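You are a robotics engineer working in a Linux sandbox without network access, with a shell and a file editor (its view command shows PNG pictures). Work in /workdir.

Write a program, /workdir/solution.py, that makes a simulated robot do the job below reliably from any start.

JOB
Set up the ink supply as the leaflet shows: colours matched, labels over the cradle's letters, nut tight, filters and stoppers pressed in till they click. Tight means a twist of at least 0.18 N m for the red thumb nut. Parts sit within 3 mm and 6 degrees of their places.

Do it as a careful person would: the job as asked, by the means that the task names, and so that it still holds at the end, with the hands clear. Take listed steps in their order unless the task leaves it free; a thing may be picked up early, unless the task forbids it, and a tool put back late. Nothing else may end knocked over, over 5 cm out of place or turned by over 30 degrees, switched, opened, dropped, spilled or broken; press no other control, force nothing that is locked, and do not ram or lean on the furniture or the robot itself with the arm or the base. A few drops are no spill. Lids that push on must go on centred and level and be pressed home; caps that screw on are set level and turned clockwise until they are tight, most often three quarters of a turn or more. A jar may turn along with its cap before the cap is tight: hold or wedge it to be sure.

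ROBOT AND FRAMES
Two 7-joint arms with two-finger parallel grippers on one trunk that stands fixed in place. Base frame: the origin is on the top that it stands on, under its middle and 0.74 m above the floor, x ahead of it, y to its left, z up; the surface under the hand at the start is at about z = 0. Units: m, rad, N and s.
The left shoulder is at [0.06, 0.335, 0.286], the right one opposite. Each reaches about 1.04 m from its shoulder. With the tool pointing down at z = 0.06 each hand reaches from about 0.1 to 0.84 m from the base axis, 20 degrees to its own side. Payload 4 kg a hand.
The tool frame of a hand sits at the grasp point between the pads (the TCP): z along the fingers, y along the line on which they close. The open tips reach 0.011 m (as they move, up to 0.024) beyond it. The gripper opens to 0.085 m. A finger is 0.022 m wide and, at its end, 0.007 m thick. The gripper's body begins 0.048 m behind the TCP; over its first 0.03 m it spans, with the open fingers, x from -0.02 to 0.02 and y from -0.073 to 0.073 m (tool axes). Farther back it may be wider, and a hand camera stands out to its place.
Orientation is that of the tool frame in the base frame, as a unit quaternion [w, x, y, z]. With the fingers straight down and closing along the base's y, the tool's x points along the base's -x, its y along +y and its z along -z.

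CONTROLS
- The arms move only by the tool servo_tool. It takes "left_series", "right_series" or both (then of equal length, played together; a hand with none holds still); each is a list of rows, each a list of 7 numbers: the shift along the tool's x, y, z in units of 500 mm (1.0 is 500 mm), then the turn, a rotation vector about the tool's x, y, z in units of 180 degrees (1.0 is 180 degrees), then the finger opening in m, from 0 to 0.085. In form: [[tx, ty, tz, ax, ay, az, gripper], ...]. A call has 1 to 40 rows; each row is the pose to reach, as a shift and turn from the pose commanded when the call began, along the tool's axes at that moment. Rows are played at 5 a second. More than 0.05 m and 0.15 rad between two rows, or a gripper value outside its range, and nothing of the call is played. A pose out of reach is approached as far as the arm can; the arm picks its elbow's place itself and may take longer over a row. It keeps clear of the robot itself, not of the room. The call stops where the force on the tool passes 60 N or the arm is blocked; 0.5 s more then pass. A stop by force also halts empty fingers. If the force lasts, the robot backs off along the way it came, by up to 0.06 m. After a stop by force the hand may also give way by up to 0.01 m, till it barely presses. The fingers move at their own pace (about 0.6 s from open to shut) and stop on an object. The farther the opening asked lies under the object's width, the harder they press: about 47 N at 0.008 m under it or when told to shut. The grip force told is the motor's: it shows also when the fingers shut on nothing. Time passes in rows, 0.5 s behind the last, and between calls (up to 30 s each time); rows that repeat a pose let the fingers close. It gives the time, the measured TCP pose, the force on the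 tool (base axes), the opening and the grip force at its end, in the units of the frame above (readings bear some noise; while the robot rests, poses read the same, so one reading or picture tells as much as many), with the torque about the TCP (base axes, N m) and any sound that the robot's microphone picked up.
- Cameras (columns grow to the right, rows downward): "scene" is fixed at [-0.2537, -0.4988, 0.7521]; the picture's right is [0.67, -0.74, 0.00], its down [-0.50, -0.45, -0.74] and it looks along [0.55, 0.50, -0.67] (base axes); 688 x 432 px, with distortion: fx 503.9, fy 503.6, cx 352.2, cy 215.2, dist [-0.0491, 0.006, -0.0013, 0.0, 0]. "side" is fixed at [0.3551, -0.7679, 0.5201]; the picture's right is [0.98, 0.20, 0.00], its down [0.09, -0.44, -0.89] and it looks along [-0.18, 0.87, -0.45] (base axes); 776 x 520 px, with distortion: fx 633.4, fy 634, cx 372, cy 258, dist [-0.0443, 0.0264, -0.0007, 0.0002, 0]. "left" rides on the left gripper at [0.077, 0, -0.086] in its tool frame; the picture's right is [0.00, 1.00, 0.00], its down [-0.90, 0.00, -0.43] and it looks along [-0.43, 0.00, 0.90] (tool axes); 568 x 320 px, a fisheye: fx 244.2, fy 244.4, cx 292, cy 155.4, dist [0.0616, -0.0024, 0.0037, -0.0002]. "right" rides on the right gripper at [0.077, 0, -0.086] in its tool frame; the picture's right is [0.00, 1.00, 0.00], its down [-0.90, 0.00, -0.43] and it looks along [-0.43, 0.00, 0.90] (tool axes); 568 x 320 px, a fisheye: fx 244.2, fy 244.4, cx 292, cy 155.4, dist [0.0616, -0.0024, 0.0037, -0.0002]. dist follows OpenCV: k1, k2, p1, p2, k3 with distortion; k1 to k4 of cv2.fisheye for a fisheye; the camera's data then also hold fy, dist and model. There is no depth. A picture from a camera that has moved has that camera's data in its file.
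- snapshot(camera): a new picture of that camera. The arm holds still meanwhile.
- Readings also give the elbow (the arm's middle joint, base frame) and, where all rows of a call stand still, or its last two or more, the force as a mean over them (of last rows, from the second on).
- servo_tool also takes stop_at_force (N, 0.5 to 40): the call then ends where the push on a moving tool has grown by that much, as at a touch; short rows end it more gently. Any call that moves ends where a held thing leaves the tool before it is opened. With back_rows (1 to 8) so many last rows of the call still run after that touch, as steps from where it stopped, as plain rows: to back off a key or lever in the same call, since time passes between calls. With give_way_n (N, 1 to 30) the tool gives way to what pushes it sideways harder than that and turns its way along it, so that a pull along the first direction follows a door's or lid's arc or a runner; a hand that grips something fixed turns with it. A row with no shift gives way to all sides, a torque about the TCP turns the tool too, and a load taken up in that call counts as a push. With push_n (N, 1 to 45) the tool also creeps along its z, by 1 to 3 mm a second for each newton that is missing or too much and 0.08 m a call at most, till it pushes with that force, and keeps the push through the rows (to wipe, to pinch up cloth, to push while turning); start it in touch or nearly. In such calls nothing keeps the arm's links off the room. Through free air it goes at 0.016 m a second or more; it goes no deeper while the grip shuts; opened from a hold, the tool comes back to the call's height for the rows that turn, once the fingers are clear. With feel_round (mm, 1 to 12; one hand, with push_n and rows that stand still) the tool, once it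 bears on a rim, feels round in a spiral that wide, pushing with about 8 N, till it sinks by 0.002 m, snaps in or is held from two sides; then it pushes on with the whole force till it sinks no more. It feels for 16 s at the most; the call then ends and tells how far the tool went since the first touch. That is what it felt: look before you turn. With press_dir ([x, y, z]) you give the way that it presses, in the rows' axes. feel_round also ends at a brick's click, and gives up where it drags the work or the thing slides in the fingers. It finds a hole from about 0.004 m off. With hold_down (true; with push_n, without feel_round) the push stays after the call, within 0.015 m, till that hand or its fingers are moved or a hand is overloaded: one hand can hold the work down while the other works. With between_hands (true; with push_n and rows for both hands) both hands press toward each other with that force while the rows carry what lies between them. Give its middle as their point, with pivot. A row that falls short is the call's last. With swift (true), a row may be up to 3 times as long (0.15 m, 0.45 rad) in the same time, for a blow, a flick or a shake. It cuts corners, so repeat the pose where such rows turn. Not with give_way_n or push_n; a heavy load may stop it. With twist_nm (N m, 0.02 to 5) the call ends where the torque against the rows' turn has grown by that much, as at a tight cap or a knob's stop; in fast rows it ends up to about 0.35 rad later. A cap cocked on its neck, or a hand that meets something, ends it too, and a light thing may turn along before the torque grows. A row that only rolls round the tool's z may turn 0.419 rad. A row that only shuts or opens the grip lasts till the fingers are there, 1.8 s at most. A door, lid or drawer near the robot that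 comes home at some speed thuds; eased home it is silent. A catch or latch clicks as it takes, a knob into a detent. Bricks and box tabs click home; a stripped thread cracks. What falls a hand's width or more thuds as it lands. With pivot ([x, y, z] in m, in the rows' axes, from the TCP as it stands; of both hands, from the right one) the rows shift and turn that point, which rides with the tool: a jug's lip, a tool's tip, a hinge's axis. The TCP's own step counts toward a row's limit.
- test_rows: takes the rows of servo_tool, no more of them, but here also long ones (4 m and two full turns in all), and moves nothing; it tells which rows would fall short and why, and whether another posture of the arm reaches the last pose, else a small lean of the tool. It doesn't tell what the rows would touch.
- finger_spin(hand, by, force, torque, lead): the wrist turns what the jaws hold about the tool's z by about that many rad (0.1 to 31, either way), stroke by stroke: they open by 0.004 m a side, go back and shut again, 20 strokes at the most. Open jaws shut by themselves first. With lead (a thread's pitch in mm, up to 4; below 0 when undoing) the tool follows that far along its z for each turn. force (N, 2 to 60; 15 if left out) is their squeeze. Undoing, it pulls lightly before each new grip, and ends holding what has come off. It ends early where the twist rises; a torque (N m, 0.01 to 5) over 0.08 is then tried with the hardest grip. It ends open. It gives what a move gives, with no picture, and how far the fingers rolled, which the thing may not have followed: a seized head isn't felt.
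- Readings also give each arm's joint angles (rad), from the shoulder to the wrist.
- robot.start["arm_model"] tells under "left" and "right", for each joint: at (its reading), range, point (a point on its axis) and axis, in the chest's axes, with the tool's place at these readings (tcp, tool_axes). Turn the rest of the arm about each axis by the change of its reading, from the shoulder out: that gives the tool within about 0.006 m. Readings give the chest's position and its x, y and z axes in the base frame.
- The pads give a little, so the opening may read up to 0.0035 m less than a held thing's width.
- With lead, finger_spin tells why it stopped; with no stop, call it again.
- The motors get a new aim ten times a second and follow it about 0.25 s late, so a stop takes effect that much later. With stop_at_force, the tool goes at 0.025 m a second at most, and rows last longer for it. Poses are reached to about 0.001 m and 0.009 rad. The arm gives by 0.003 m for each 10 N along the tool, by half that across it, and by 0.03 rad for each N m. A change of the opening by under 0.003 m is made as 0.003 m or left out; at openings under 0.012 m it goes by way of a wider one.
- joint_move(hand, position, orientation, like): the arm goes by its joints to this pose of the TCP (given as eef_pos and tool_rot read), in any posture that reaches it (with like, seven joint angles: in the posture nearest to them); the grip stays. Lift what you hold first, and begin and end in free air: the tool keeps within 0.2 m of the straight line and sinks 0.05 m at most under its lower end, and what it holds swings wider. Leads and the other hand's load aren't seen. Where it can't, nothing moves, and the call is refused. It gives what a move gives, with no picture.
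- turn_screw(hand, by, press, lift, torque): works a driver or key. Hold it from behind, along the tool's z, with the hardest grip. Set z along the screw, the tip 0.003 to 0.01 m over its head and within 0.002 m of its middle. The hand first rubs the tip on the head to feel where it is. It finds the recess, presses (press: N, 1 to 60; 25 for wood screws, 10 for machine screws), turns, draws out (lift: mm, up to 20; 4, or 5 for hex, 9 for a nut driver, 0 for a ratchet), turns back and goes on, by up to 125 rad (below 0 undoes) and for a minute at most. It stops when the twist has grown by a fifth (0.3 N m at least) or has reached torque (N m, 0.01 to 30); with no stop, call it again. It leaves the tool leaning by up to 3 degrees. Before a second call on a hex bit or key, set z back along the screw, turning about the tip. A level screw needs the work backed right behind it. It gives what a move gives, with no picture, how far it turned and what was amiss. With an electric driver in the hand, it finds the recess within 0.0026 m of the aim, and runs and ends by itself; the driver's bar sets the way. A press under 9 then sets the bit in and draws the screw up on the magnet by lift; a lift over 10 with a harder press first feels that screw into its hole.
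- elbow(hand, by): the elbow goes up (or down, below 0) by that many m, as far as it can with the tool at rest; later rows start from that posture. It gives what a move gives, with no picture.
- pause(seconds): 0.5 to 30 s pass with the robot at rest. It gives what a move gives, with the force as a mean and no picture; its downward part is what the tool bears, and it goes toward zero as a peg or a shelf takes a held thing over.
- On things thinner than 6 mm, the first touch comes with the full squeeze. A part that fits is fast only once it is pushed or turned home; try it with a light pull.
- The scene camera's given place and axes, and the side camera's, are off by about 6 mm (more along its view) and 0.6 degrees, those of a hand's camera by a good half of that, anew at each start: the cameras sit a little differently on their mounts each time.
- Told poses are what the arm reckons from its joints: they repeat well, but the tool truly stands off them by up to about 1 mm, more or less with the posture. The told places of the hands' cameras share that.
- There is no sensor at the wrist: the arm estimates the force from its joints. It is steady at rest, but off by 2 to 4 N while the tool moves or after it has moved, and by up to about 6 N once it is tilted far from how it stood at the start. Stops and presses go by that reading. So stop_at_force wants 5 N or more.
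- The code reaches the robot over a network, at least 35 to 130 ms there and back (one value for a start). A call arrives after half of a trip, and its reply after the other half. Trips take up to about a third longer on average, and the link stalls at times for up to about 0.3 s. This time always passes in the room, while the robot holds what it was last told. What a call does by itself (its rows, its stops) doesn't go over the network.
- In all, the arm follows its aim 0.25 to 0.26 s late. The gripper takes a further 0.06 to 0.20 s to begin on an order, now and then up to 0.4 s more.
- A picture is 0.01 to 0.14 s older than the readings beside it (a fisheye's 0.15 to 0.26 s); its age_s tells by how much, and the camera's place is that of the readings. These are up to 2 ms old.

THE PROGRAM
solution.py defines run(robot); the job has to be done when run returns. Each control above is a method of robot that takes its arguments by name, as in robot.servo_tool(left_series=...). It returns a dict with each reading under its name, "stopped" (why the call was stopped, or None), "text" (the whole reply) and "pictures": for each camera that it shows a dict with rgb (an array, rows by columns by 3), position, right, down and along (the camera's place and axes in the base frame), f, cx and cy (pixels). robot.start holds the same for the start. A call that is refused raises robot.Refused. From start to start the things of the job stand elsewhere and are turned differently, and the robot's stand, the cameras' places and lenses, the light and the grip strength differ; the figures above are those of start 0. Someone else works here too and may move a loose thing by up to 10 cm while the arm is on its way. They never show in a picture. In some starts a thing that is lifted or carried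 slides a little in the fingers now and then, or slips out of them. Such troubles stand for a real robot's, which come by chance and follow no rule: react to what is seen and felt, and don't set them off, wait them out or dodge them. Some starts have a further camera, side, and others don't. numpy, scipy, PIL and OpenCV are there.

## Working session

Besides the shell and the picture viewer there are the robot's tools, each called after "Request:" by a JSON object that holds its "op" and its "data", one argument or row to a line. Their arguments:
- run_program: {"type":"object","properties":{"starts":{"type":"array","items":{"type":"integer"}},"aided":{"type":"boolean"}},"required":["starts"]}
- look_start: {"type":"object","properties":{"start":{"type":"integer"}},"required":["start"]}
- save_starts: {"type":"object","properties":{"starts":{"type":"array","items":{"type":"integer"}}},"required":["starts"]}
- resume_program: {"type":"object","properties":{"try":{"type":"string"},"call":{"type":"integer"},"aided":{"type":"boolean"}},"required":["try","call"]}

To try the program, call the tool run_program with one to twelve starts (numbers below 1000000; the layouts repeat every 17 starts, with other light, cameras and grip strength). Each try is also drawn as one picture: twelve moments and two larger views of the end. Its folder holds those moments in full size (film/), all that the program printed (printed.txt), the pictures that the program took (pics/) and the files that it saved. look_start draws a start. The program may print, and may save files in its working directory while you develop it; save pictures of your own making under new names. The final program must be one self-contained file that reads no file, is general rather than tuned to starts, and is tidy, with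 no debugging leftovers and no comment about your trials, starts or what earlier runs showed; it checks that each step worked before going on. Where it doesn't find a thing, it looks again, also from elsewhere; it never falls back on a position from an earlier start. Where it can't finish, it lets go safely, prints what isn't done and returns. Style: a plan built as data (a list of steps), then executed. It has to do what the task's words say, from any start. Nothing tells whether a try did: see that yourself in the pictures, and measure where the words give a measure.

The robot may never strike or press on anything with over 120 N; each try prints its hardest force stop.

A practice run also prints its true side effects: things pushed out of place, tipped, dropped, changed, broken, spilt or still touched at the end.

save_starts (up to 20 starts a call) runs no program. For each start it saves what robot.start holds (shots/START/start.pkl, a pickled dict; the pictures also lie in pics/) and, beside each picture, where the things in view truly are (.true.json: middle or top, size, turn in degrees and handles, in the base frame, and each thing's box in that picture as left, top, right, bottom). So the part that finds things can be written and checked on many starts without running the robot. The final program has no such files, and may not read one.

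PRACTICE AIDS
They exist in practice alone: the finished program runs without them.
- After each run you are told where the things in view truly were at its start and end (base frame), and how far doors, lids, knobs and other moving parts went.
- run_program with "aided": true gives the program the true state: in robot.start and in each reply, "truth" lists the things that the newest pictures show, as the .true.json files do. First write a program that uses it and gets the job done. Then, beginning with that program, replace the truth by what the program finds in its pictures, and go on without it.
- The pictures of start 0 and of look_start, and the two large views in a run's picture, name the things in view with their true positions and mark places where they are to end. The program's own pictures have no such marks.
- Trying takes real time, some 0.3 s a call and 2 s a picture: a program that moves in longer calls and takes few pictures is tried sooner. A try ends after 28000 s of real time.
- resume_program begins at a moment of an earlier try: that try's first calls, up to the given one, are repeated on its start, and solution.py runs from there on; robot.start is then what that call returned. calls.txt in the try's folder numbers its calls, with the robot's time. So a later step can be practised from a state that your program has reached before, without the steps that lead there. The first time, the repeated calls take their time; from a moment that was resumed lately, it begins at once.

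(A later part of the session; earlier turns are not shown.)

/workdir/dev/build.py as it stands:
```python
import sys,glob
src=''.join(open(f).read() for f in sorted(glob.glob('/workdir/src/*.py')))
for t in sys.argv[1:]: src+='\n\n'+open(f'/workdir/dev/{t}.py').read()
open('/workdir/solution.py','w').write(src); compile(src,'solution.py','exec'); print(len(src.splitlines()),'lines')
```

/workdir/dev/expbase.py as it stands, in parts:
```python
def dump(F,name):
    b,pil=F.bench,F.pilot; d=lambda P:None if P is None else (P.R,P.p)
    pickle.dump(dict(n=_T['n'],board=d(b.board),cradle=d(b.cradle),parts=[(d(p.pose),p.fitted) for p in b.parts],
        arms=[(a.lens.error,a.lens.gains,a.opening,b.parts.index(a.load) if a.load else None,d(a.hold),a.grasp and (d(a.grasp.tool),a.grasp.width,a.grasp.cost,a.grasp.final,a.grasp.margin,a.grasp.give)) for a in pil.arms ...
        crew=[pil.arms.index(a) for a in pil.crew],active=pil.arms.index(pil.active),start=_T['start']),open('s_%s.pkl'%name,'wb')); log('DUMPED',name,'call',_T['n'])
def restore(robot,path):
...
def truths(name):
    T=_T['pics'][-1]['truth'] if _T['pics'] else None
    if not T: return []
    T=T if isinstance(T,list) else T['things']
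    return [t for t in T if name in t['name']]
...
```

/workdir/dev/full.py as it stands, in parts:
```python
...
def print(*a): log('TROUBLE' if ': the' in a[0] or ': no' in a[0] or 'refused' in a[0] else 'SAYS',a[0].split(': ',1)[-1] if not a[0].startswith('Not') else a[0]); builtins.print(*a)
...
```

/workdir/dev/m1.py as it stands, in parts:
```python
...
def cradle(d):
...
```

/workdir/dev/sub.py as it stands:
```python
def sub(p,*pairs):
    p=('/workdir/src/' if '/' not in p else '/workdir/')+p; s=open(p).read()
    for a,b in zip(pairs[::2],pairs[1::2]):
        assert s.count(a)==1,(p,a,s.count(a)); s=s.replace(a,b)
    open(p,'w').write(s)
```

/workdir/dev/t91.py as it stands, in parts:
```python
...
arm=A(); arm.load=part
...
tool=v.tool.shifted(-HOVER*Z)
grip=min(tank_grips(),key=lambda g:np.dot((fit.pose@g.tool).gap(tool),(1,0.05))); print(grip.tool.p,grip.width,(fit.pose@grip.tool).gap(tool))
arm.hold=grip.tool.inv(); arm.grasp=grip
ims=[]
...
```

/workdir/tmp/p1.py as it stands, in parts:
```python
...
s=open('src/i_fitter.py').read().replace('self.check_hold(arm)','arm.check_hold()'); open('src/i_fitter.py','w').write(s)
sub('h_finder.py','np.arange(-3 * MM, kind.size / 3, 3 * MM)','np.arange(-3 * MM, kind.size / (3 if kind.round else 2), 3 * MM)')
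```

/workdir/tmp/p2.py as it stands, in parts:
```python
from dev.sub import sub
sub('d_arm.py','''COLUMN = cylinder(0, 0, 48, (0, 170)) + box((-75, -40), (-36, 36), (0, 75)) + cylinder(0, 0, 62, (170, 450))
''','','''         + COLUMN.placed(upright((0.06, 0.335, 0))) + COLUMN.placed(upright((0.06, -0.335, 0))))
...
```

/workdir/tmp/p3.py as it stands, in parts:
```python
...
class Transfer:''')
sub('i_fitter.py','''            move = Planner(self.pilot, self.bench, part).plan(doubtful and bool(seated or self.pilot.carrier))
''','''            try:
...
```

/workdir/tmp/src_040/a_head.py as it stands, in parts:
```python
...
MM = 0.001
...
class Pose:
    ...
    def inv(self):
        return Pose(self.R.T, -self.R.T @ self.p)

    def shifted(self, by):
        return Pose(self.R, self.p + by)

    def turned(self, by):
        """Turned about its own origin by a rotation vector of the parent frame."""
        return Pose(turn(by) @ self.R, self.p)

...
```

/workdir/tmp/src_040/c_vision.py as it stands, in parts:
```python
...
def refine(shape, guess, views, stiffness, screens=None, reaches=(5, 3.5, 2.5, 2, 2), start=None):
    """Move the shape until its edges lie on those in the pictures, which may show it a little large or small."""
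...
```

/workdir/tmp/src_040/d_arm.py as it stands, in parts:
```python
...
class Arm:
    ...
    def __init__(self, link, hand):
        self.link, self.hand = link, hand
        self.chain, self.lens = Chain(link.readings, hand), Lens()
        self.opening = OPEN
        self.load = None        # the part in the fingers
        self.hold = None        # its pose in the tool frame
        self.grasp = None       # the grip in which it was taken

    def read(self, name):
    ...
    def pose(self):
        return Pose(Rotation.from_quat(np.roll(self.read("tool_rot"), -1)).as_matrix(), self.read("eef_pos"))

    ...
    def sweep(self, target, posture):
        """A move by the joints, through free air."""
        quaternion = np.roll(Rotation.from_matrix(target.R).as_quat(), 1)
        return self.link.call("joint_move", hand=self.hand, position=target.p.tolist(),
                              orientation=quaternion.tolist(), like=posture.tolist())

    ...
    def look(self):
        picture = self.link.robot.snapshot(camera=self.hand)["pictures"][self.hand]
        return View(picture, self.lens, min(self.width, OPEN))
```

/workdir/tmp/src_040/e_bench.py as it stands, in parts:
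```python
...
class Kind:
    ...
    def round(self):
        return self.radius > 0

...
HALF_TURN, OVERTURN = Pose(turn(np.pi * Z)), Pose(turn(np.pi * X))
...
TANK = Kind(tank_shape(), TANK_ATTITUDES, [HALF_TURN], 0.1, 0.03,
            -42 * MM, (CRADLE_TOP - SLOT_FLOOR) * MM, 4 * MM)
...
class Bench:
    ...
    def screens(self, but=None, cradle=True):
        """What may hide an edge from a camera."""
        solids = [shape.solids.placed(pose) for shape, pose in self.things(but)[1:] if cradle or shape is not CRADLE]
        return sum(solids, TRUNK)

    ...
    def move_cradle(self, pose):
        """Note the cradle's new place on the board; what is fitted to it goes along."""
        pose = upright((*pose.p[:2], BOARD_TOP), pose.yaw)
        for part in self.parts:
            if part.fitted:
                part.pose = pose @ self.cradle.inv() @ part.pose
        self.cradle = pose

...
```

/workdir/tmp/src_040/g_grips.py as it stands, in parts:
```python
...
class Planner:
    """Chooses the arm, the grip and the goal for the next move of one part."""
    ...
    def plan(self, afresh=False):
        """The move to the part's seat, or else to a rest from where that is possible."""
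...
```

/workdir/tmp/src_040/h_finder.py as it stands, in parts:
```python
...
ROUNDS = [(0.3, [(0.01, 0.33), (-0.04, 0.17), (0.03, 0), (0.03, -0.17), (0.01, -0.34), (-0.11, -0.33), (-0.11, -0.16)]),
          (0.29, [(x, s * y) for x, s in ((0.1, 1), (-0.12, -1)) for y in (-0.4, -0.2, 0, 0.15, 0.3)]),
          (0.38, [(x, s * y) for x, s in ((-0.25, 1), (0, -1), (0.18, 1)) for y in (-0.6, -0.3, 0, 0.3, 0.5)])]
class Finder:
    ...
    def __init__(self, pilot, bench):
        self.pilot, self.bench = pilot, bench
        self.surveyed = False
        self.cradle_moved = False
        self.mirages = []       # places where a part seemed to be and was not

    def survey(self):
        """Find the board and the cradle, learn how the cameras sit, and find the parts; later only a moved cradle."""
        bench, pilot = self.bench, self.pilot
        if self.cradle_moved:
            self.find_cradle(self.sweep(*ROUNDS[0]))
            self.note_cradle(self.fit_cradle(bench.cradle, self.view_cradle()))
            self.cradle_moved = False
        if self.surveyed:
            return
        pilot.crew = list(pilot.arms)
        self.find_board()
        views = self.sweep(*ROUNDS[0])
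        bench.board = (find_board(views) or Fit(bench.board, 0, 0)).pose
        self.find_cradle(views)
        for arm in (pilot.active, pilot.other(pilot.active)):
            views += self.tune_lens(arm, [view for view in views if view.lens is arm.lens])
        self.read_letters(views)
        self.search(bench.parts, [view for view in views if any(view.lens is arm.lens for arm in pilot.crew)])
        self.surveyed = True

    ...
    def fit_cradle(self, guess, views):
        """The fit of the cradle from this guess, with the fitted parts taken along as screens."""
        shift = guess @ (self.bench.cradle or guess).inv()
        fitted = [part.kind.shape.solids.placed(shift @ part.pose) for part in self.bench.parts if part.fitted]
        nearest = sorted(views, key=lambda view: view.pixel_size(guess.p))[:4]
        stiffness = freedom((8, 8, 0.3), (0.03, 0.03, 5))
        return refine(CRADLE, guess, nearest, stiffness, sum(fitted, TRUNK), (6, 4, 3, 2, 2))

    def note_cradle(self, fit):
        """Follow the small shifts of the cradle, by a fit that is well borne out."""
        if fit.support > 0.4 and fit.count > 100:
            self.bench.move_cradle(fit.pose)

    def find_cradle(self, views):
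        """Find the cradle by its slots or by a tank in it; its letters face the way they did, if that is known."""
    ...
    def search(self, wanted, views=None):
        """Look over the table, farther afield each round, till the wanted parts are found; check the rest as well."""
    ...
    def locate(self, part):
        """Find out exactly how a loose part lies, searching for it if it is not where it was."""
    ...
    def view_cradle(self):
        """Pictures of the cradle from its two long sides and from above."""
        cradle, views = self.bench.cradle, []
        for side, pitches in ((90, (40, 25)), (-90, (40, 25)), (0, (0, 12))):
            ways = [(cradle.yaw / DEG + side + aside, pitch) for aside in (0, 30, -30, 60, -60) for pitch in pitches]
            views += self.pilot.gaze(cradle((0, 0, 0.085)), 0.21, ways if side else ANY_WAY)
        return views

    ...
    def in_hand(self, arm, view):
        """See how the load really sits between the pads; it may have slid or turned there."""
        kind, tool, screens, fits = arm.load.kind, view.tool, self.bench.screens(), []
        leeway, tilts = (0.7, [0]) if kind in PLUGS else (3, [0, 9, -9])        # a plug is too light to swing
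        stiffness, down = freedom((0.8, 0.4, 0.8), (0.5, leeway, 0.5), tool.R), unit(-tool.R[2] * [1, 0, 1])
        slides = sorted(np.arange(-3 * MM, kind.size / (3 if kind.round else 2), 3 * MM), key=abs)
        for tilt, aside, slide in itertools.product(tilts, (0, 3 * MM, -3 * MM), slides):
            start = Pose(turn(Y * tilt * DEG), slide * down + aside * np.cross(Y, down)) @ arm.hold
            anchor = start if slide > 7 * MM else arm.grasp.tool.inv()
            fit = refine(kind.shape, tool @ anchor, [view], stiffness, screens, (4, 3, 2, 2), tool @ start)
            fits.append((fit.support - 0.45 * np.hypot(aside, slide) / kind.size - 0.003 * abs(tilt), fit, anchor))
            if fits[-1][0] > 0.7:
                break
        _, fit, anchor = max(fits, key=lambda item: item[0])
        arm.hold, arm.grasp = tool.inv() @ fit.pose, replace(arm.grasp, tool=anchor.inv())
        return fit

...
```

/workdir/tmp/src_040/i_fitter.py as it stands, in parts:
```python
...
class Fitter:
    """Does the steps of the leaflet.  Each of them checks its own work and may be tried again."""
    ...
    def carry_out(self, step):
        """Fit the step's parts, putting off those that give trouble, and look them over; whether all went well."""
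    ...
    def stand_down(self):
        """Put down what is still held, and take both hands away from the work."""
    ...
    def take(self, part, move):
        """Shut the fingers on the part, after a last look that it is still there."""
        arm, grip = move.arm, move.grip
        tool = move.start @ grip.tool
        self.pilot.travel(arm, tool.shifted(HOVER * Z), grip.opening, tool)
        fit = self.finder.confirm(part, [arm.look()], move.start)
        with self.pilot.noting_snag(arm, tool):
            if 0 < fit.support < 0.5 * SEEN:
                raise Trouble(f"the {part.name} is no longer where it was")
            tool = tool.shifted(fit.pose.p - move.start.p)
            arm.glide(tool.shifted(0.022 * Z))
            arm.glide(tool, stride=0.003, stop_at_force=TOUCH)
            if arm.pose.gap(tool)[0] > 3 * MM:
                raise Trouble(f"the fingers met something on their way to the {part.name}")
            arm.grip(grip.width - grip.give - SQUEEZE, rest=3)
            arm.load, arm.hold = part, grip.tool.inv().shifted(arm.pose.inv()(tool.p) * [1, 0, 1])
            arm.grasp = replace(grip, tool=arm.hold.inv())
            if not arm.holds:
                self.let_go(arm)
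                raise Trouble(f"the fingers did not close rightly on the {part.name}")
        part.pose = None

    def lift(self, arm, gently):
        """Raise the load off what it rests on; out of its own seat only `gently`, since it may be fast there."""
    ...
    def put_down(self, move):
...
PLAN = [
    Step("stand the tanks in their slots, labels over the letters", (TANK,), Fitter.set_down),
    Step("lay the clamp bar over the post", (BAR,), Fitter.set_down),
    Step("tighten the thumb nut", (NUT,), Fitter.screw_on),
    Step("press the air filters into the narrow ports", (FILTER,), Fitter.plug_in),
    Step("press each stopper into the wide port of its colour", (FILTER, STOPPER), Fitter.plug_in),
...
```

```bash
cd /workdir && cut -c1-260 dev/trace.py | head -60; cut -c1-260 dev/expbase.py; cut -c1-260 dev/full.py; sed -n 1,40p dev/t85.py | cut -c1-260; ls runs/031_start100 runs/036_start213 | head -70 | tr '\n' ' '; grep -h "hand " runs/036_start213/log.txt | head -12 | cut -c1-250; nproc
```

```text
# ---- development tracing
import pickle, time, sys, traceback, builtins
np.set_printoptions(precision=2, suppress=True, linewidth=200)
_log = open('log.txt', 'w'); _T = {'n': 0, 'pics': [], 'truth': {}, 'clock': 0, 't0': time.time()}
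def log(*a):
    _log.write('[%d %.0f] ' % (_T['n'], _T['clock']) + ' '.join(str(x) for x in a) + '\n'); _log.flush()
def fmt(P): return '%s z%s' % (P.p * 1000, P.R[:, 2]) + ' yaw %.1f' % (P.yaw / DEG)
def dfmt(P): return '%s mm %s deg' % (P.p * 1000, rotvec(P.R) / DEG)
class Spy:
    def __init__(s, robot): s.r = robot; s.start = robot.start; s.Refused = robot.Refused; s.last = robot.start
    def __getattr__(s, name):
        def f(**k):
            try: r = getattr(s.r, name)(**k)
            except s.r.Refused as e:
                log('  REFUSED', name, e, {a: np.array(b) for a, b in k.items() if a in ('position','orientation','like')}); _T['refused']=k; raise
            _T['n'] += 1
            if name == 'snapshot':
                c = k['camera']; p = dict(r['pictures'][c]); p.update(cam=c, n=_T['n'], truth=r.get('truth'), opening=s.last.get(c + '_gripper_width'),
                    tool=(s.last.get(c + '_eef_pos'), s.last.get(c + '_tool_rot')))
                _T['pics'].append(p); log('  snap', c, '#%d' % (len(_T['pics']) - 1))
            elif name != 'test_rows':
                h = k.get('hand') or ('left' if 'left_series' in k else 'right'); s.last = r; _T['clock'] = r['clock']
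                o = {a: b for a, b in k.items() if a not in ('left_series', 'right_series', 'position', 'orientation', 'like', 'hand')}
                extra = {a: (b[:90].replace('the force on the tool changed by as much as was asked','FORCE') if a == 'stopped' else b) for a, b in r.items() if not a.startswith(('left', 'right', 'chest', 'clock', 'text', 'pictures', 'truth', 'stopped ')) and b
                tail = [l for l in r['text'].split('\n') if l.strip() and not l.startswith(('left', 'right', 'chest', 'clock', 'stopped', 'heard'))]
                log('  ', name[:5], h[0], o or '', 'p', np.array(r[h + '_eef_pos']) * 1000, 'F', np.array(r[h + '_ft_force']).round(0), 'w %.1f' % (r[h + '_gripper_width'] * 1000),
                    ('q %s' % np.array(r[h + '_joint angles'])) if name == 'joint_move' or _T.get('q') else '', extra or '', tail or '')
            return r
        return f
def save_log():
    pickle.dump(_T['pics'], open('log.pkl', 'wb')); log('real time %.0f' % (time.time() - _T['t0']))
def dump(F,name):
    b,pil=F.bench,F.pilot; d=lambda P:None if P is None else (P.R,P.p)
    pickle.dump(dict(n=_T['n'],board=d(b.board),cradle=d(b.cradle),parts=[(d(p.pose),p.fitted) for p in b.parts],
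        arms=[(a.lens.error,a.lens.gains,a.opening,b.parts.index(a.load) if a.load else None,d(a.hold),a.grasp and (d(a.grasp.tool),a.grasp.width,a.grasp.cost,a.grasp.final,a.grasp.margin,a.grasp.give)) for a in pil.arms],
        crew=[pil.arms.index(a) for a in pil.crew],active=pil.arms.index(pil.active),start=_T['start']),open('s_%s.pkl'%name,'wb')); log('DUMPED',name,'call',_T['n'])
def restore(robot,path):
    s=pickle.load(open(path,'rb')); u=lambda x:None if x is None else Pose(*x); _T['start']=s['start']
    robot.start={**s['start'],**robot.start}; robot.last=robot.start
    F=Fitter(robot); b,pil=F.bench,F.pilot; b.board,b.cradle=u(s['board']),u(s['cradle'])
    for p,(P,f) in zip(b.parts,s['parts']): p.pose,p.fitted=u(P),f
    for a,(e,g,o,l,h,G) in zip(pil.arms,s['arms']):
        a.lens.error,a.lens.gains,a.opening,a.load,a.hold=e,g,o,None if l is None else b.parts[l],u(h); a.grasp=G and Grip(u(G[0]),*G[1:])
    pil.active=pil.arms[s['active']]; pil.crew=[pil.arms[k] for k in s['crew']]; _T['n']=s['n']; F.finder.surveyed=True
    return F
def truths(name):
    T=_T['pics'][-1]['truth'] if _T['pics'] else None
    if not T: return []
    T=T if isinstance(T,list) else T['things']
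    return [t for t in T if name in t['name']]
def tname(part):
    return {TANK:part.colour+' ink',BAR:'clamp bar',NUT:'nut',FILTER:'filter',STOPPER:part.colour+' stopper'}[part.kind]
def terr(part,pose):
    T=truths(tname(part))
    if not T or pose is None: return ''
    pts=shape_body(part.kind.shape).points; m=pose((pts.max(0)+pts.min(0))/2)
    t=min(T,key=lambda t:np.linalg.norm(t['centre']-m)); return 'ERR %s tilt %s/%.0f'%(((m-t['centre'])*1000).round(1),t['tilt'],angle(pose.R[:,2],Z)/DEG)
def wrap(cls,name,after,before=None):
    f=getattr(cls,name); static=isinstance(cls.__dict__[name],staticmethod)
    def g(*a,**k):
        x=before(*a,**k) if before else None
        t=time.time(); r=f(*a,**k); _T['dt']=time.time()-t
        after(r,x,*a,**k); return r
    setattr(cls,name,staticmethod(g) if static else g)
wrap(Finder,'tune_lens',lambda r,x,s,arm,e:log('lens',arm.hand,len(r),arm.lens.error[:3]*1000,arm.lens.error[3:]/DEG,'cradle',fmt(s.bench.cradle)))
wrap(Finder,'read_letters',lambda r,x,s,v:log('letters: cradle',fmt(s.bench.cradle),[(t['centre'],t['yaw']) for t in truths('cradle')]))
wrap(Finder,'search',lambda r,x,s,w,v=None:log('search %.0fs:'%_T['dt'],[(p.name[:9],None if p.pose is None else (p.pose.p*1000).round().astype(int).tolist()) for p in s.bench.parts if not p.fitted]))
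wrap(Finder,'locate',lambda r,x,s,p:log('located',p.name,fmt(p.pose),terr(p,p.pose)))
wrap(Finder,'confirm',lambda r,x,s,p,v,g:(len(v)==1 or _T.get('insp')) and log('confirm',p.name,'%.2f n %d'%(r.support,r.count),'moved',(r.pose.p-g.p)*1000,rotvec(r.pose.R@g.R.T)/DEG,terr(p,r.pose)))
wrap(Finder,'in_hand',lambda r,x,s,arm,v:log('in_hand %.2f n %d'%(r.support,r.count),'moved',(arm.hold.p-x.p)*1000,rotvec(arm.hold.R@x.R.T)/DEG,terr(arm.load,r.pose)),lambda s,arm,v:arm.hold)
wrap(Finder,'base_in',lambda r,x,s,v,arm:log('base_in',['%.2f/%d'%(f.support,f.count) for f in _T['fits'][-1-(arm.load.base is not None):]],'moved',(r.p-x.p)*1000,rotvec(r.R@x.R.T)/DEG,'load rel',dfmt((r@arm.load.seat).inv()@arm.load_pose)),lambda s,v,arm:s.be
wrap(Planner,"plan",lambda r,x,s,*a,**k:log("plan %.0fs"%_T["dt"],s.part.name,r.arm.hand,"cost %.1f final %d lean %.0f"%(r.cost,r.final,angle(r.grip.tool.R[:,2],-Z)/DEG),"w %.1f+%.0f"%(r.grip.width*1000,r.grip.margin*1000),"goal",fmt(r.goal)))
wrap(Fitter,'lower',lambda r,x,*a:log('lower: short %.1f'%(r*1000)))
_real_run=run
def run(robot):
    _T['start']={k:v for k,v in robot.start.items() if k!='pictures'}
    try: _run(Spy(robot))
    except Exception: log(traceback.format_exc())
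    save_log()
def _after_action(r,x,s,part): log('FITTED',part.name,terr(part,s.bench.place_of(part))); _T['dump']=part
for _st in PLAN:
    def _mk(f):
        def g(s,part):
            f(s,part); log('FITTED',part.name); part.pose,part.fitted=s.bench.place_of(part),True; dump(s,'p%d'%s.bench.parts.index(part))
        return g
    _st.action=_mk(_st.action)
wrap(Fitter,'recover',lambda r,x,s:dump(s,'r%d'%_T['n']))
wrap(Fitter,'press',lambda r,x,arm,c:log('press:',arm.link.clicks-c))
wrap(Finder,'survey',lambda r,x,s:x or dump(_T['F'],'survey'),lambda s:s.surveyed)
wrap(Finder,'inspect',lambda r,x,s,p:(log('inspect: missed',[q.name for q in r]),_T.update(insp=0)),lambda s,p:_T.update(insp=1))
wrap(Finder,'fit_cradle',lambda r,x,s,g,v:_T.get('insp') and log('fit_cradle %.2f'%r.support,(r.pose.p-g.p)*1000))
wrap(Finder,'label_votes',lambda r,x,s,t,p,v:_T.get('insp') and log('label %.1f'%r))
_init=Fitter.__init__
def _init2(s,robot): _init(s,robot); _T['F']=s
Fitter.__init__=_init2
def print(*a): log('TROUBLE' if ': the' in a[0] or ': no' in a[0] or 'refused' in a[0] else 'SAYS',a[0].split(': ',1)[-1] if not a[0].startswith('Not') else a[0]); builtins.print(*a)
_refine=refine
def refine(shape,*a,**k):
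    f=_refine(shape,*a,**k); _T['fits']=_T.get('fits',[])[-3:]+[f]; return f
class Cut(Exception): pass
def _cut(r,x,s,w,v=None):
    _T['searches']=_T.get('searches',0)+(_T['dt']>0)
    _T['lost']=_T.get('lost',0)+any(p.pose is None for p in w)
    if _T['lost']>=2 or _T['searches']>9 or _T['clock']>3600: raise Cut('too many searches')
wrap(Finder,'search',_cut)
def _cut2(r,x,s):
    if _T['clock']>4500 or sum(s.setbacks.values())>16: raise Cut('too long')
wrap(Fitter,'recover',_cut2)
def _run(robot): _real_run(robot)
# regression of recognise on the close views of traced runs: SRC=.. python3 dev/t85.py out run...
exec(open('/workdir/dev/rv.py').read())
out=open(sys.argv[1],'w')
def tname(part): return {TANK:part.colour+' ink',BAR:'clamp bar',NUT:'nut',FILTER:'filter',STOPPER:part.colour+' stopper'}[part.kind]
for run in sys.argv[2:]:
    pics={p['n']:p for p in pickle.load(open(f'runs/{run}/log.pkl','rb'))}
    st=None; snaps=[]
    for l in open(f'runs/{run}/log.txt'):
        m=re.match(r'\[(\d+) \d+\] +(.*)',l)
        if not m: continue
        n,t=int(m[1]),m[2]
        if t.startswith('DUMPED'): st=t.split()[1]; snaps=[]
        elif t.startswith('snap'): snaps.append(n)
        elif t.startswith(('inspect','search')): snaps=[]
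        elif t.startswith('located') and st:
            name=t[8:t.index('[')].strip(); use=snaps[:2] if 'filter' in name else snaps[-2:]; snaps=[]
            b,lens,s=state(f'runs/{run}/s_{st}.pkl'); p=[q for q in b.parts if q.name==name][0]
            if os.environ.get("ONLY","") not in name or len(use)<2 or p.pose is None or not pics[use[0]]['truth']: continue
            vs=[View(pics[k],lens[pics[k]['cam']],min(pics[k]['opening'],OPEN)) for k in use]
            T=pics[use[-1]]['truth']; T=T if isinstance(T,list) else T['things']; T=[x for x in T if tname(p) in x['name']]
            if not T: continue
            T=min(T,key=lambda x:np.linalg.norm(x['centre']-p.middle))
            if np.linalg.norm(T['centre']-p.middle)>0.02: continue
            t0=time.time(); f=Finder(None,b).recognise(p,vs,p.middle,True); p.pose=f.pose
            print(run,n,name.replace(' ','_'),'%.2f %.1f %d %.0f %.0f %.1f'%(f.support,np.linalg.norm(p.middle-T['centre'])*1000,T['tilt'],angle(f.pose.R[:,2],Z)/DEG,f.pose.yaw/DEG if not lies(f.pose) else np.arctan2(f.pose.R[1,2],f.pose.R[0,2])/DEG,time.time(
runs/031_start100: pics printed.txt solution.py  runs/036_start213: calls.txt film film.png log.pkl log.txt pics printed.txt s_p0.pkl s_p1.pkl s_p10.pkl s_p11.pkl s_p12.pkl s_p13.pkl s_p2.pkl s_p3.pkl s_p4.pkl s_p5.pkl s_p6.pkl s_p7.pkl s_p8.pkl s_p9.pkl s_survey.pkl solution.py [76 242] in_hand 0.64 n 190 moved [-0.42  0.13  8.29] [-0.55  1.98  0.34] ERR [1.3 0.1 0.3] tilt 3/2
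[78 248] in_hand 0.59 n 190 moved [ 0.5  -0.16  0.15] [0.2  0.77 0.09] ERR [ 1.5 -0.6 -0.1] tilt 0/1
[105 294] in_hand 0.70 n 206 moved [ 0.37 -0.09 -0.49] [-0.3   0.58  0.31] ERR [ 0.5  0.1 -0.5] tilt 1/0
[107 299] in_hand 0.70 n 204 moved [ 0.01  0.05 -0.09] [-0.1 -0.1 -0. ] ERR [ 1.   0.1 -0.1] tilt 0/0
[131 340] in_hand 0.69 n 179 moved [ 0.45 -0.06 -0.14] [-0.06  0.58  0.14] ERR [-0.1 -0.5  0.6] tilt 0/0
[133 346] in_hand 0.56 n 138 moved [-0.83  0.05 -0.32] [-0.01 -1.57 -0.09] ERR [ 0.2 -0.6  0.3] tilt 0/1
[159 402] in_hand 0.63 n 175 moved [-0.16 -0.17  0.14] [0.31 0.23 1.47] ERR [ 1.  -0.3 -0.1] tilt 0/1
[161 408] in_hand 0.62 n 151 moved [-0.45 -0.24  0.02] [ 0.28 -0.44  0.04] ERR [ 1.8  0.4 -0.3] tilt 0/1
[163 411] in_hand 0.54 n 149 moved [-0.14  0.08 -0.14] [-0.01 -0.31 -0.33] ERR [ 2.1 -0.3  0.5] tilt 0/1
[200 493] in_hand 0.81 n 82 moved [-0.84 -0.63  0.67] [-0.13 -1.36  0.22] ERR [-1.5 -0.7  1. ] tilt 9/1
[202 494] in_hand 0.82 n 82 moved [-0.01  0.04  0.  ] [-0.    0.04 -0.06] ERR [-1.7 -0.2  0.2] tilt 9/0
[208 509] in_hand 0.86 n 65 moved [-0.18  0.48 -0.4 ] [ 0.11  0.07 -0.28] ERR [-1.6 -1.5  0.4] tilt 0/1
2
```

```bash
cd /workdir && python3 - <<'E'
import re,glob,numpy as np
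rows=[]
for f in sorted(glob.glob('runs/0[23]*/log.txt')):
    run=f.split('/')[1]
    if int(run[:3])<28: continue
    name=None; prev=None
    for l in open(f):
        m=re.search(r'plan \d+s (.*) (left|right) cost',l)
        if m: name=m[1]
        m=re.search(r'\[(\d+) \d+\] in_hand ([\d.]+) n (\d+) moved \[(.*?)\] \[(.*?)\](.*)',l)
        if m:
            mv=np.array(m[4].split(),float); ro=np.array(m[5].split(),float)
            rows.append((run,int(m[1]),name,float(m[2]),int(m[3]),mv,ro,m[6]))
kind=lambda n:'filter' if 'filter' in n else n.split()[-1]
for k in ('tank','bar','nut','filter','stopper'):
    r=[x for x in rows if kind(x[2])==k]
    print(k,len(r),'support',np.percentile([x[3] for x in r],[0,2,10,50]).round(2),'count',np.percentile([x[4] for x in r],[0,2,10,50]))
for x in rows:
    if np.linalg.norm(x[5])>3.5 or np.linalg.norm(x[6])>5: print(x[0],x[1],x[2],x[3],x[4],x[5].round(1),x[6].round(0),x[7])
E
```

```text
tank 456 support [0.16 0.23 0.36 0.62] count [ 18.  103.2 135.  179. ]
bar 87 support [0.44 0.5  0.64 0.81] count [63.   63.72 67.6  82.  ]
nut 95 support [0.18 0.2  0.44 0.58] count [61. 61. 62. 76.]
filter 320 support [0.39 0.46 0.53 0.64] count [63. 72. 75. 89.]
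stopper 216 support [0.31 0.45 0.54 0.64] count [34.  45.3 50.  66. ]
028_start34 172 cyan tank 0.64 184 [1.8 0.3 5. ] [-0. -0.  0.]  ERR [-0.9 -0.9  1.2] tilt 2/0
028_start39 302 thumb nut 0.43 75 [ 0.6 -0.9  1.2] [-0. -6. -0.]  ERR [ 1.6 -0.8 -0.5] tilt 1/6
028_start40 233 magenta tank 0.54 190 [ 2.6 -0.1  7.9] [ 0.  1. -0.]  ERR [-0.7 -1.   1.3] tilt 0/1
028_start40 802 filter of the magenta tank 0.61 93 [2.4 0.1 2.6] [-0.  1.  0.]  ERR [ 0.4  0.2 -0.4] tilt 1/1
028_start43 129 yellow tank 0.56 194 [1.6 1.2 5.8] [ 1.  1. -1.]  ERR [-0.3 -2.3  3.4] tilt 1/1
028_start43 157 magenta tank 0.61 197 [-0.3  1.1  4.6] [ 0. -1.  0.]  ERR [2.9 1.3 0.6] tilt 1/1
029_start55 120 cyan tank 0.69 179 [0.6 0.1 4.5] [ 0. -2.  0.]  ERR [-0.1  1.   0.6] tilt 1/2
029_start56 236 thumb nut 0.32 80 [-7.3 -1.  11.3] [-0. -6. -0.]  ERR [  9.7  -1.4 -11.3] tilt 7/6
029_start56 312 thumb nut 0.19 64 [ 1.  -0.4  0.6] [-0.  6.  0.]  ERR [ 0.7 -0.2  0.3] tilt 180/6
029_start56 345 thumb nut 0.24 65 [ 1.  -0.7  1.6] [ 0.  9. -0.]  ERR [-0.7 -0.4 -0.5] tilt 180/9
029_start61 75 black tank 0.6 189 [-0.4 -0.  10.7] [1. 0. 0.]  ERR [ 0.1  1.9 -0. ] tilt 1/1
029_start63 210 yellow tank 0.24 184 [-2.8  0.   0.4] [-0. -5.  0.]  ERR [1.3 1.7 1.8] tilt 4/5
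029_start63 213 yellow tank 0.29 183 [ 3.8  0.1 -0.7] [-0.  6. -0.]  ERR [2.7 3.4 3.1] tilt 1/7
029_start63 308 magenta tank 0.64 18 [ 2.2 -0.1 30.4] [ -0. -12.  -0.]  ERR [  3.9   2.7 -28.3] tilt 1/11
029_start63 314 magenta tank 0.29 190 [-6.  -1.6 -1.9] [-1.  2. -0.]  ERR [  5.2   2.2 -26.8] tilt 9/2
029_start63 317 magenta tank 0.18 148 [2.8 0.3 1. ] [ 1. 13. -0.]  ERR [  5.    2.1 -27.9] tilt 8/12
029_start63 328 magenta tank 0.16 127 [ 0.8  0.8 -0.5] [-0.  7.  0.]  ERR [  8.4   6.4 -25.2] tilt 2/7
029_start63 422 black tank 0.23 184 [-0.5  0.5 -0.8] [ 0.  7. -0.]  ERR [-0.2  1.4  0. ] tilt 2/7
029_start66 265 filter of the black tank 0.61 97 [1.3 0.2 1.3] [ 0. 11.  0.]  ERR [-0.7  3.   0.6] tilt 1/11
029_start66 339 filter of the cyan tank 0.6 80 [-0.2 -0.  -0.3] [0. 6. 0.]  ERR [0.6 1.  1.8] tilt 1/6
029_start66 391 filter of the yellow tank 0.66 80 [-0.2  0.1 -0.8] [0. 9. 0.]  ERR [1.  1.2 2. ] tilt 1/8
029_start66 503 black stopper 0.64 68 [-0.4  0.  -0. ] [ 0.  5. -0.]  ERR [-0.3  1.4  0.7] tilt 1/5
029_start66 552 cyan stopper 0.71 67 [-0.4  0.1  1.4] [ 0.  6. -0.]  ERR [-0.6  2.5  0.7] tilt 3/6
029_start66 609 yellow stopper 0.68 71 [1.4 0.5 1.6] [-0.  9.  0.]  ERR [-0.6  2.7 -0.6] tilt 2/9
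029_start66 664 magenta stopper 0.71 65 [-0.5  0.   1.4] [ 0.  5. -0.]  ERR [-0.2  1.9 -0.2] tilt 3/5
029_start67 232 thumb nut 0.53 75 [-0.1  0.   1. ] [ 0. -5.  0.]  ERR [1.2 0.5 0.8] tilt 2/6
032_start86 171 yellow tank 0.55 112 [1.3 0.  4.1] [-0. -2. -0.]  ERR [-2.2 -1.6  0.9] tilt 0/2
032_start93 192 yellow tank 0.58 173 [-3.7 -0.2 12.6] [ 0.  6. -0.]  ERR [ 0.1  1.7 -1. ] tilt 6/6
036_start109 186 yellow tank 0.67 186 [-0.1  0.1  5.7] [0. 1. 0.]  ERR [-0.4  1.1  1.3] tilt 0/0
036_start115 645 yellow stopper 0.74 63 [2.1 0.2 3. ] [-0. -1.  0.]  ERR [0.2 0.7 0.5] tilt 1/1
036_start213 76 black tank 0.64 190 [-0.4  0.1  8.3] [-1.  2.  0.]  ERR [1.3 0.1 0.3] tilt 3/2
```

```bash
cd /workdir && cat dev/sub.py && PYTHONPATH=. python3 - <<'E'
from dev.sub import sub
sub('h_finder.py','''            self.find_cradle(self.sweep(*ROUNDS[0]))
            self.note_cradle(self.fit_cradle(bench.cradle, self.view_cradle()))
            self.cradle_moved = False
''','''            self.cradle_moved = False
            views = self.sweep(*ROUNDS[0])
            self.find_cradle(views)
            self.note_cradle(self.fit_cradle(bench.cradle, views + self.view_cradle()))
''',
'''        kind, tool, screens, fits = arm.load.kind, view.tool, self.bench.screens(), []
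''','''        kind, tool, screens, guesses, fits = arm.load.kind, view.tool, self.bench.screens(), [], []
''',
'''            anchor = start if slide > 7 * MM else arm.grasp.tool.inv()
            fit = refine(kind.shape, tool @ anchor, [view], stiffness, screens, (4, 3, 2, 2), tool @ start)
            fits.append((fit.support - 0.45 * np.hypot(aside, slide) / kind.size - 0.003 * abs(tilt), fit, anchor))
            if fits[-1][0] > 0.7:
''','''            doubt = 0.45 * np.hypot(aside, slide) / kind.size + 0.003 * abs(tilt)
            guesses.append((doubt, start, start if slide > 7 * MM else arm.grasp.tool.inv()))
        for doubt, start, anchor in guesses + [(0.03, arm.first_hold, arm.first_hold)]:
            fit = refine(kind.shape, tool @ anchor, [view], stiffness, screens, (4, 3, 2, 2), tool @ start)
            shown = min(fit.count / (0.7 * fits[0][1].count + 1), 1) if fits else 1     # a few edges prove little
            fits.append((shown * fit.support - doubt, fit, anchor))
            if fits[-1][0] > 0.7:
''')
sub('d_arm.py','''        self.hold = None        # its pose in the tool frame
''','''        self.hold = None        # its pose in the tool frame
        self.first_hold = None  # the same at the moment when it was taken
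''')
sub('i_fitter.py','''            arm.grasp = replace(grip, tool=arm.hold.inv())
''','''            arm.grasp, arm.first_hold = replace(grip, tool=arm.hold.inv()), arm.hold
''')
E
sed -i 's/a.grasp=G and Grip(u(G\[0\]),\*G\[1:\])/a.grasp=G and Grip(u(G[0]),*G[1:]); a.first_hold=a.hold/' dev/trace.py
sed -i 's/^arm.hold=grip.tool.inv(); arm.grasp=grip/arm.hold=arm.first_hold=grip.tool.inv(); arm.grasp=grip/' dev/t91.py; OMP_NUM_THREADS=1 python3 dev/t91.py; sed -n '/\[29[0-9] /,/\[33[0-9] /p' runs/029_start63/log.txt | cut -c1-230 | head -60; ls runs/029_start63
```

```text
def sub(p,*pairs):
    p=('/workdir/src/' if '/' not in p else '/workdir/')+p; s=open(p).read()
    for a,b in zip(pairs[::2],pairs[1::2]):
        assert s.count(a)==1,(p,a,s.count(a)); s=s.replace(a,b)
    open(p,'w').write(s)
[0.311 0.071 0.052] 136.01948015794184 0.6831936314321985
[0.    0.    0.029] 0.048 (np.float64(0.0028352176626000804), np.float64(0.005476954965775501))
198 hold [0.895 0.118 2.029] [-0.203  0.176 -0.338] 0.59 177
   cradle [-0.007 -0.158  0.224] -0.141388703512802 0.66 200
   miss 0.8327336265309033 short 116.44672053833261
200 hold [1.272 0.173 2.466] [-0.107 -0.956 -0.254] 0.53 135
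   cradle [0.253 0.136 1.192] -0.06775221915152749 0.55 139
   miss 0.30613164624338546 short 36.81004882232799
210 hold [1.576 0.147 2.565] [-0.15  -1.14  -0.146] 0.45 103
   cradle [-0.004  0.474  1.059] -0.07160006756982737 0.58 131
   miss 2.385177372376361 short 0.25425961126510077
215 hold [0.918 0.154 2.074] [-0.176  0.261 -0.208] 0.57 177
   cradle [0.116 0.244 0.122] -0.11873309625855408 0.66 134
   miss 3.2519212047724655 short 157.98363858613837
218 hold [0.923 0.05  2.066] [-0.363  0.262 -0.301] 0.63 177
   cradle [0.312 0.68  0.422] -0.26602288811841224 0.66 82
   miss 2.69768718336554 short 101.53059450396941
[290 716]    servo l  p [261.   32.5 201.8] F [-1.  1. -0.] w 48.1   
[291 716]   snap left #69
[291 716] plan 0s magenta tank left cost 0.2 final 1 lean 15 w 48.0+12 goal [184.72  10.2   63.  ] z[0. 0. 1.] yaw 42.2
[292 718]    servo l  p [261.7  33.2 239.7] F [ 1. -1. -0.] w 48.1   
[293 722]    joint l  p [183.2   9.3 241.2] F [0. 0. 1.] w 48.1 q [1.61 0.25 0.27 1.84 0.17 1.19 0.98]  
[294 724]    servo l  p [183.3   9.1 214.9] F [0. 0. 1.] w 48.1   
[295 724]   snap left #70
[295 724] in_hand 0.28 n 185 moved [-1.42  0.1   1.9 ] [ 0.17 -1.2  -0.26] ERR [1.9 2.2 1.1] tilt 3/2
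[295 724] base_in ['0.66/184'] moved [2.93 2.66 0.35] [ 0.03 -0.01 -0.03] load rel [ -1.9   -0.31 115.71] mm [-0.38 -1.37  0.53] deg
[296 730]    servo l {'stop_at_force': 7} p [184.9  11.4 135.5] F [-0. -0.  2.] w 48.1   
[297 730]   snap left #71
[297 730] in_hand 0.25 n 140 moved [ 1.31 -0.03 -0.62] [ 0.04  1.5  -0.05] ERR [1.2 0.9 1.8] tilt 2/1
[297 730] base_in ['0.55/136'] moved [-0.06 -0.31  0.76] [-0.01 -0.09  0.1 ] load rel [-1.21  0.52 36.14] mm [-0.12  1.57 -0.06] deg
[298 732]    servo l  p [185.5  10.4 136.4] F [ 0.  1. -0.] w 48.1   
[299 732]   snap left #72
[299 732] in_hand 0.25 n 151 moved [ 0.34 -0.31 -0.34] [-0.37 -0.23 -0.05] ERR [1.4 0.2 2.1] tilt 3/0
[299 732] base_in ['0.53/133'] moved [0.24 0.1  0.76] [ 0.02 -0.09 -0.15] load rel [-1.11 -1.05 37.35] mm [-0.02 -0.16  0.29] deg
[300 735]    servo l  p [185.7  11.9 133.5] F [-0. -1.  0.] w 48.1   
[301 736]    servo l  p [185.9  12.8 134.4] F [-2.  1.  1.] w 48.1   
[302 738]    servo l  p [185.5  11.2 133.3] F [-2.  1.  4.] w 48.1   
[303 739]    servo l  p [186.2  12.3 133.4] F [-2.  1.  2.] w 48.1   
[304 740]    servo l  p [186.2  12.3 133.4] F [-2.  1.  2.] w 48.1   
[305 742]    servo l {'stop_at_force': 7} p [186.1  12.4 133.4] F [-2.  1.  2.] w 48.1  {'stopped': 'stopped in row 3 (left hand): FORCE; the c'} 
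[305 742] lower: short 34.3
[306 748]    servo l {'push_n': 9, 'feel_round': 3, 'press_dir': [0.25536189612759996, 0.015911015064386733, 0.9667146122852067]} p [182.8  14.  100.2] F [ 1. -0.  3.] w 48.1  {'stopped': 'stopped in row 5 (left hand): it sank and
[307 750]    servo l {'stop_at_force': 7} p [182.7  14.  100.2] F [ 0. -0.  3.] w 48.1  {'stopped': 'stopped in row 4 (left hand): FORCE; the c'} 
[307 750] lower: short 1.1
[308 750]   snap left #73
[308 750] in_hand 0.64 n 18 moved [ 2.24 -0.09 30.37] [ -0.09 -12.14  -0.04] ERR [  3.9   2.7 -28.3] tilt 1/11
[308 750] base_in ['0.28/302'] moved [-0.19  0.12  1.23] [0.01 0.03 0.31] load rel [  3.03   3.64 -29.49] mm [  0.45 -10.84  -0.15] deg
[308 750] TROUBLE the magenta tank caught on its way in
[309 752]    servo l  p [182.8  14.  100.2] F [ 0. -0.  2.] w 48.1   
[310 756]    servo l  p [183.1  14.  274.5] F [-0. -1.  0.] w 48.1   
[310 756] DUMPED r310 call 310
[310 756] TROUBLE no way of moving the magenta tank is clear
[311 760]    servo l  p [183.1  14.1 274.7] F [-0. -1.  0.] w 48.1   
[312 761]    servo l  p [183.1  14.1 274.7] F [-0. -1.  0.] w 48.1   
[312 761] DUMPED r312 call 312
[312 761] plan 0s magenta tank left cost 0.1 final 1 lean 3 w 48.0+12 goal [187.8   12.69  63.  ] z[0. 0. 1.] yaw 42.1
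[313 763]    servo l  p [191.   17.7 245.5] F [-1.  0.  1.] w 48.1   
[314 763]   snap left #74
[314 763] in_hand 0.29 n 190 moved [-6.03 -1.64 -1.88] [-1.4   1.75 -0.25] ERR [  5.2   2.2 -26.8] tilt 9/2
[314 763] base_in ['0.60/201'] moved [-0.66 -0.37 -0.07] [ 0.01 -0.01  0.1 ] load rel [  6.21  -1.57 119.37] mm [1.3  1.52 0.34] deg
[315 765]    servo l  p [183.8  14.7 243. ] F [-1.  1.  0.] w 48.1   
[316 770]    servo l {'stop_at_force': 7} p [183.6  15.6 162.4] F [ 0. -0.  1.] w 48.1   
[317 770]   snap left #75
[317 770] in_hand 0.18 n 148 moved [2.85 0.28 1.01] [ 1.17 12.53 -0.22] ERR [  5.    2.1 -27.9] tilt 8/12
[317 770] base_in ['0.49/191'] moved [-0.04  0.17  0.67] [-0.11 -0.   -0.06] load rel [-1.59  0.56 34.33] mm [-0.82 12.06 -0.12] deg
[318 773]    servo l  p [175.6   6.1 163.9] F [-1.  0. -0.] w 48.1   
[319 773]   snap left #76
[319 773] in_hand 0.18 n 146 moved [-0.7  -0.04 -0.7 ] [ 0.06 -1.53  0.05] ERR [  9.7   5.5 -25.3] tilt 5/2
[319 773] base_in ['0.67/154'] moved [ 0.33 -0.05  0.86] [-0.01 -0.    0.04] load rel [ 0.07  0.2  37.74] mm [-0.12 -1.59 -0.15] deg
[320 775]    servo l  p [177.3   7.  161.7] F [-1.  1.  0.] w 48.1   
[321 776]    servo l  p [177.2   7.4 161. ] F [-0.  1.  0.] w 48.1   
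[322 778]    servo l  p [176.6   6.5 159.8] F [-1.  1.  1.] w 48.1   
[323 779]    servo l  p [177.    7.1 161.7] F [-0. -0.  1.] w 48.1   
[324 780]    servo l  p [177.1   7.3 160. ] F [-1.  0.  0.] w 48.1   
[325 784]    servo l {'stop_at_force': 7} p [177.6   6.8 133.8] F [-1.  1.  2.] w 48.1  {'stopped': 'stopped in row 17 (left hand): FORCE; the '} 
[325 784] lower: short 7.3
[326 802]    servo l {'push_n': 9, 'feel_round': 3, 'press_dir': [0.26353165411019924, 0.01677554722239462, 0.9645048720962126]} p [179.8   9.5 133.4] F [-2. -0. 10.] w 48.1  {'the left tool went since the first touch': [0.0023, 0
log.txt
pics
printed.txt
s_p1.pkl
s_r142.pkl
s_r156.pkl
s_r192.pkl
s_r208.pkl
s_r225.pkl
s_r242.pkl
s_r268.pkl
s_r310.pkl
s_r312.pkl
s_r330.pkl
s_r373.pkl
s_r397.pkl
s_r80.pkl
s_survey.pkl
solution.py
```

```bash
cd /workdir && grep -h "DUMPED\|located thumb" runs/036_start213/log.txt | head -9 | cut -c1-200; cat dev/exp14.py; grep -n "def nut_shape" -A12 src/b_shapes.py
```

```text
[59 175] DUMPED survey call 59
[86 263] DUMPED p0 call 86
[112 311] DUMPED p1 call 112
[140 360] DUMPED p2 call 140
[169 424] DUMPED p3 call 169
[210 512] DUMPED p4 call 210
[224 540] located thumb nut [ 424.28 -296.01   17.55] z[-0.  0.  1.] yaw 149.9 ERR [-1.7 -1.   0.6] tilt 0/0
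[249 752] DUMPED p5 call 249
[290 822] DUMPED p6 call 290
def _run(robot):
    F=restore(robot,'/workdir/runs/036_start220/s_r242.pkl'); bar=F.bench.parts[4]
    _g=Arm.grip
    def grip(s,o,rest=1):
        r=_g(s,o,rest)
        if rest==2: s.look(); log('opened',truths('clamp bar'))
        return r
    Arm.grip=grip
    for k in range(3):
        F.finder.locate(bar)
        if not lies(bar.pose): break
        move=Planner(F.pilot,F.bench,bar).plan(); F.take(bar,move); F.lift(move.arm,False); F.put_down(move)
        move.arm.look(); log('left',truths('clamp bar'))
55:def nut_shape():
56-    """The narrow boss at -z bears on the bar."""
57-    s = Shape(1.5)
58-    s.lathe([(8, -8), (8, -3.7)], rims=[0])
59-    s.lathe([(13.4, -3.7), (13.4, 7.2)])
60-    s.solids += cylinder(0, 0, 12.6, (0, 8))
61-    for z in (-8, 8):
62-        s.ring(0, 0, 2.8, z)
63-    return s
64-
65-
66-def filter_shape():
67-    """Origin in the body; the longer, chamfered spigot at -z goes into the tank."""
```

```bash
cd /workdir && cat > dev/exp15.py <<'E'
def _run(robot):
    F=restore(robot,'/workdir/runs/036_start213/s_p2.pkl'); _T['F']=F; b=F.bench; nut=b.parts[5]
    for p in b.parts[:3]: p.offered=True
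    _take=Fitter.take
    def take(s,part,move):
        _take(s,part,move)
        if part.kind is TANK and not _T.get('lied'):
            _T['lied']=1; _T['wrong']=b.cradle.shifted(np.array([-0.02,0.025,0])).turned(0.12*Z)
    Fitter.take=take
    _insert=Fitter.insert
    def insert(s,move):
        if _T.get('lied')==1:
            _T['lied']=2; b.move_cradle(_T['wrong']); log('LIED about the cradle'); move=Planner(s.pilot,b,move.arm.load).plan()
        return _insert(s,move)
    Fitter.insert=insert
    log('STEP',F.carry_out(PLAN[0])); dump(F,'tanks')
    for k in range(4):
        F.finder.locate(nut)
        if nut.pose.R[2,2]<-0.8: break
        nut.pose=nut.pose@OVERTURN
        move=Planner(F.pilot,b,nut).plan(afresh=True); F.take(nut,move); F.lift(move.arm,False); F.put_down(move)
        move.arm.look(); log('left',truths('nut'))
    dump(F,'flipped')
    for st in PLAN[1:3]: log('STEP',F.carry_out(st))
    F.stand_down()
E
python3 dev/build.py trace expbase full dbg exp15; ls dev/res.py && cat dev/res.py
```

```text
2515 lines
dev/res.py
def resumed(path,before=None):
    def go(robot):
        F=restore(robot,path)
        if before: before(F)
        undone=list(itertools.dropwhile(F.carry_out,[s for s in PLAN if any(not p.fitted for p in F.bench.parts if p.kind in s.kinds)])); F.stand_down(); log('UNDONE',[s.text for s in undone])
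    return go
```

Request:
{"op": "resume_program", "data": {
  "try": "036_start213",
  "call": 140,
  "aided": true
}}

```text
start 213: the program ran to its end; ended at 1202 s after 283 calls; force stops 0; side effects: none; picture: runs/041_start213/film.png
truly, at the start (base frame, m): ink tank cradle middle [0.387, -0.167, 0.068], turned 16.0 degrees; cyan ink tank middle [0.456, 0.127, 0.057], turned -5.0 degrees; magenta ink tank middle [0.34, 0.125, 0.057], turned -115.0 degrees; yellow ink tank middle [0.449, 0.031, 0.057], turned 9.0 degrees; black ink tank middle [0.334, 0.053, 0.057], turned -128.0 degrees; clamp bar middle [0.475, -0.36, 0.023], turned -90.0 degrees; cyan stopper middle [0.241, -0.338, 0.016], turned -177.0 degrees; air filter middle [0.368, -0.404, 0.017], turned -171.0 degrees; magenta stopper middle [0.207, -0.421, 0.007], turned -120.0 degrees; air filter middle [0.335, -0.342, 0.024], turned 90.0 degrees; yellow stopper middle [0.279, -0.485, 0.007], turned 18.0 degrees; air filter middle [0.361, -0.294, 0.018], turned 13.0 degrees; black stopper middle [0.184, -0.399, 0.007], turned -95.0 degrees; air filter middle [0.431, -0.378, 0.017], turned 127.0 degrees; red thumb nut middle [0.426, -0.295, 0.017], turned 24.0 degrees; ink supply leaflet middle [0.625, -0.103, 0.133], turned -89.0 degrees
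truly, at the end (base frame, m): ink tank cradle middle [0.387, -0.167, 0.068], turned 16.0 degrees; cyan ink tank middle [0.318, -0.187, 0.069], turned 16.0 degrees; magenta ink tank middle [0.354, -0.176, 0.069], turned 16.0 degrees; yellow ink tank middle [0.42, -0.157, 0.069], turned 16.0 degrees; black ink tank middle [0.457, -0.147, 0.069], turned 16.0 degrees; clamp bar middle [0.386, -0.168, 0.111], turned 16.0 degrees; cyan stopper middle [0.241, -0.337, 0.016], turned 102.0 degrees; air filter middle [0.368, -0.405, 0.017], turned -88.0 degrees; magenta stopper middle [0.207, -0.421, 0.007], turned -120.0 degrees; air filter middle [0.335, -0.342, 0.024], turned 90.0 degrees; yellow stopper middle [0.279, -0.485, 0.007], turned 18.0 degrees; air filter middle [0.361, -0.294, 0.018], turned 13.0 degrees; black stopper middle [0.184, -0.399, 0.007], turned -95.0 degrees; air filter middle [0.432, -0.377, 0.017], turned 46.0 degrees; red thumb nut middle [0.387, -0.167, 0.124], turned -177.0 degrees; yellow t-shirt middle [0.321, -0.781, 0.038], its own corners (two of the hem, then the upper outer ends) [[0.225, -0.813, 0.007], [0.317, -0.816, 0.005], [0.39, -0.853, 0.008], [0.287, -0.686, 0.005]], the middle of its top edge [0.416, -0.741, 0.015], 23% lying open
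stand the tanks in their slots, labels over the letters: the seat of the magenta tank is not where it was
tighten the thumb nut: the thumb nut is no longer where it was
```

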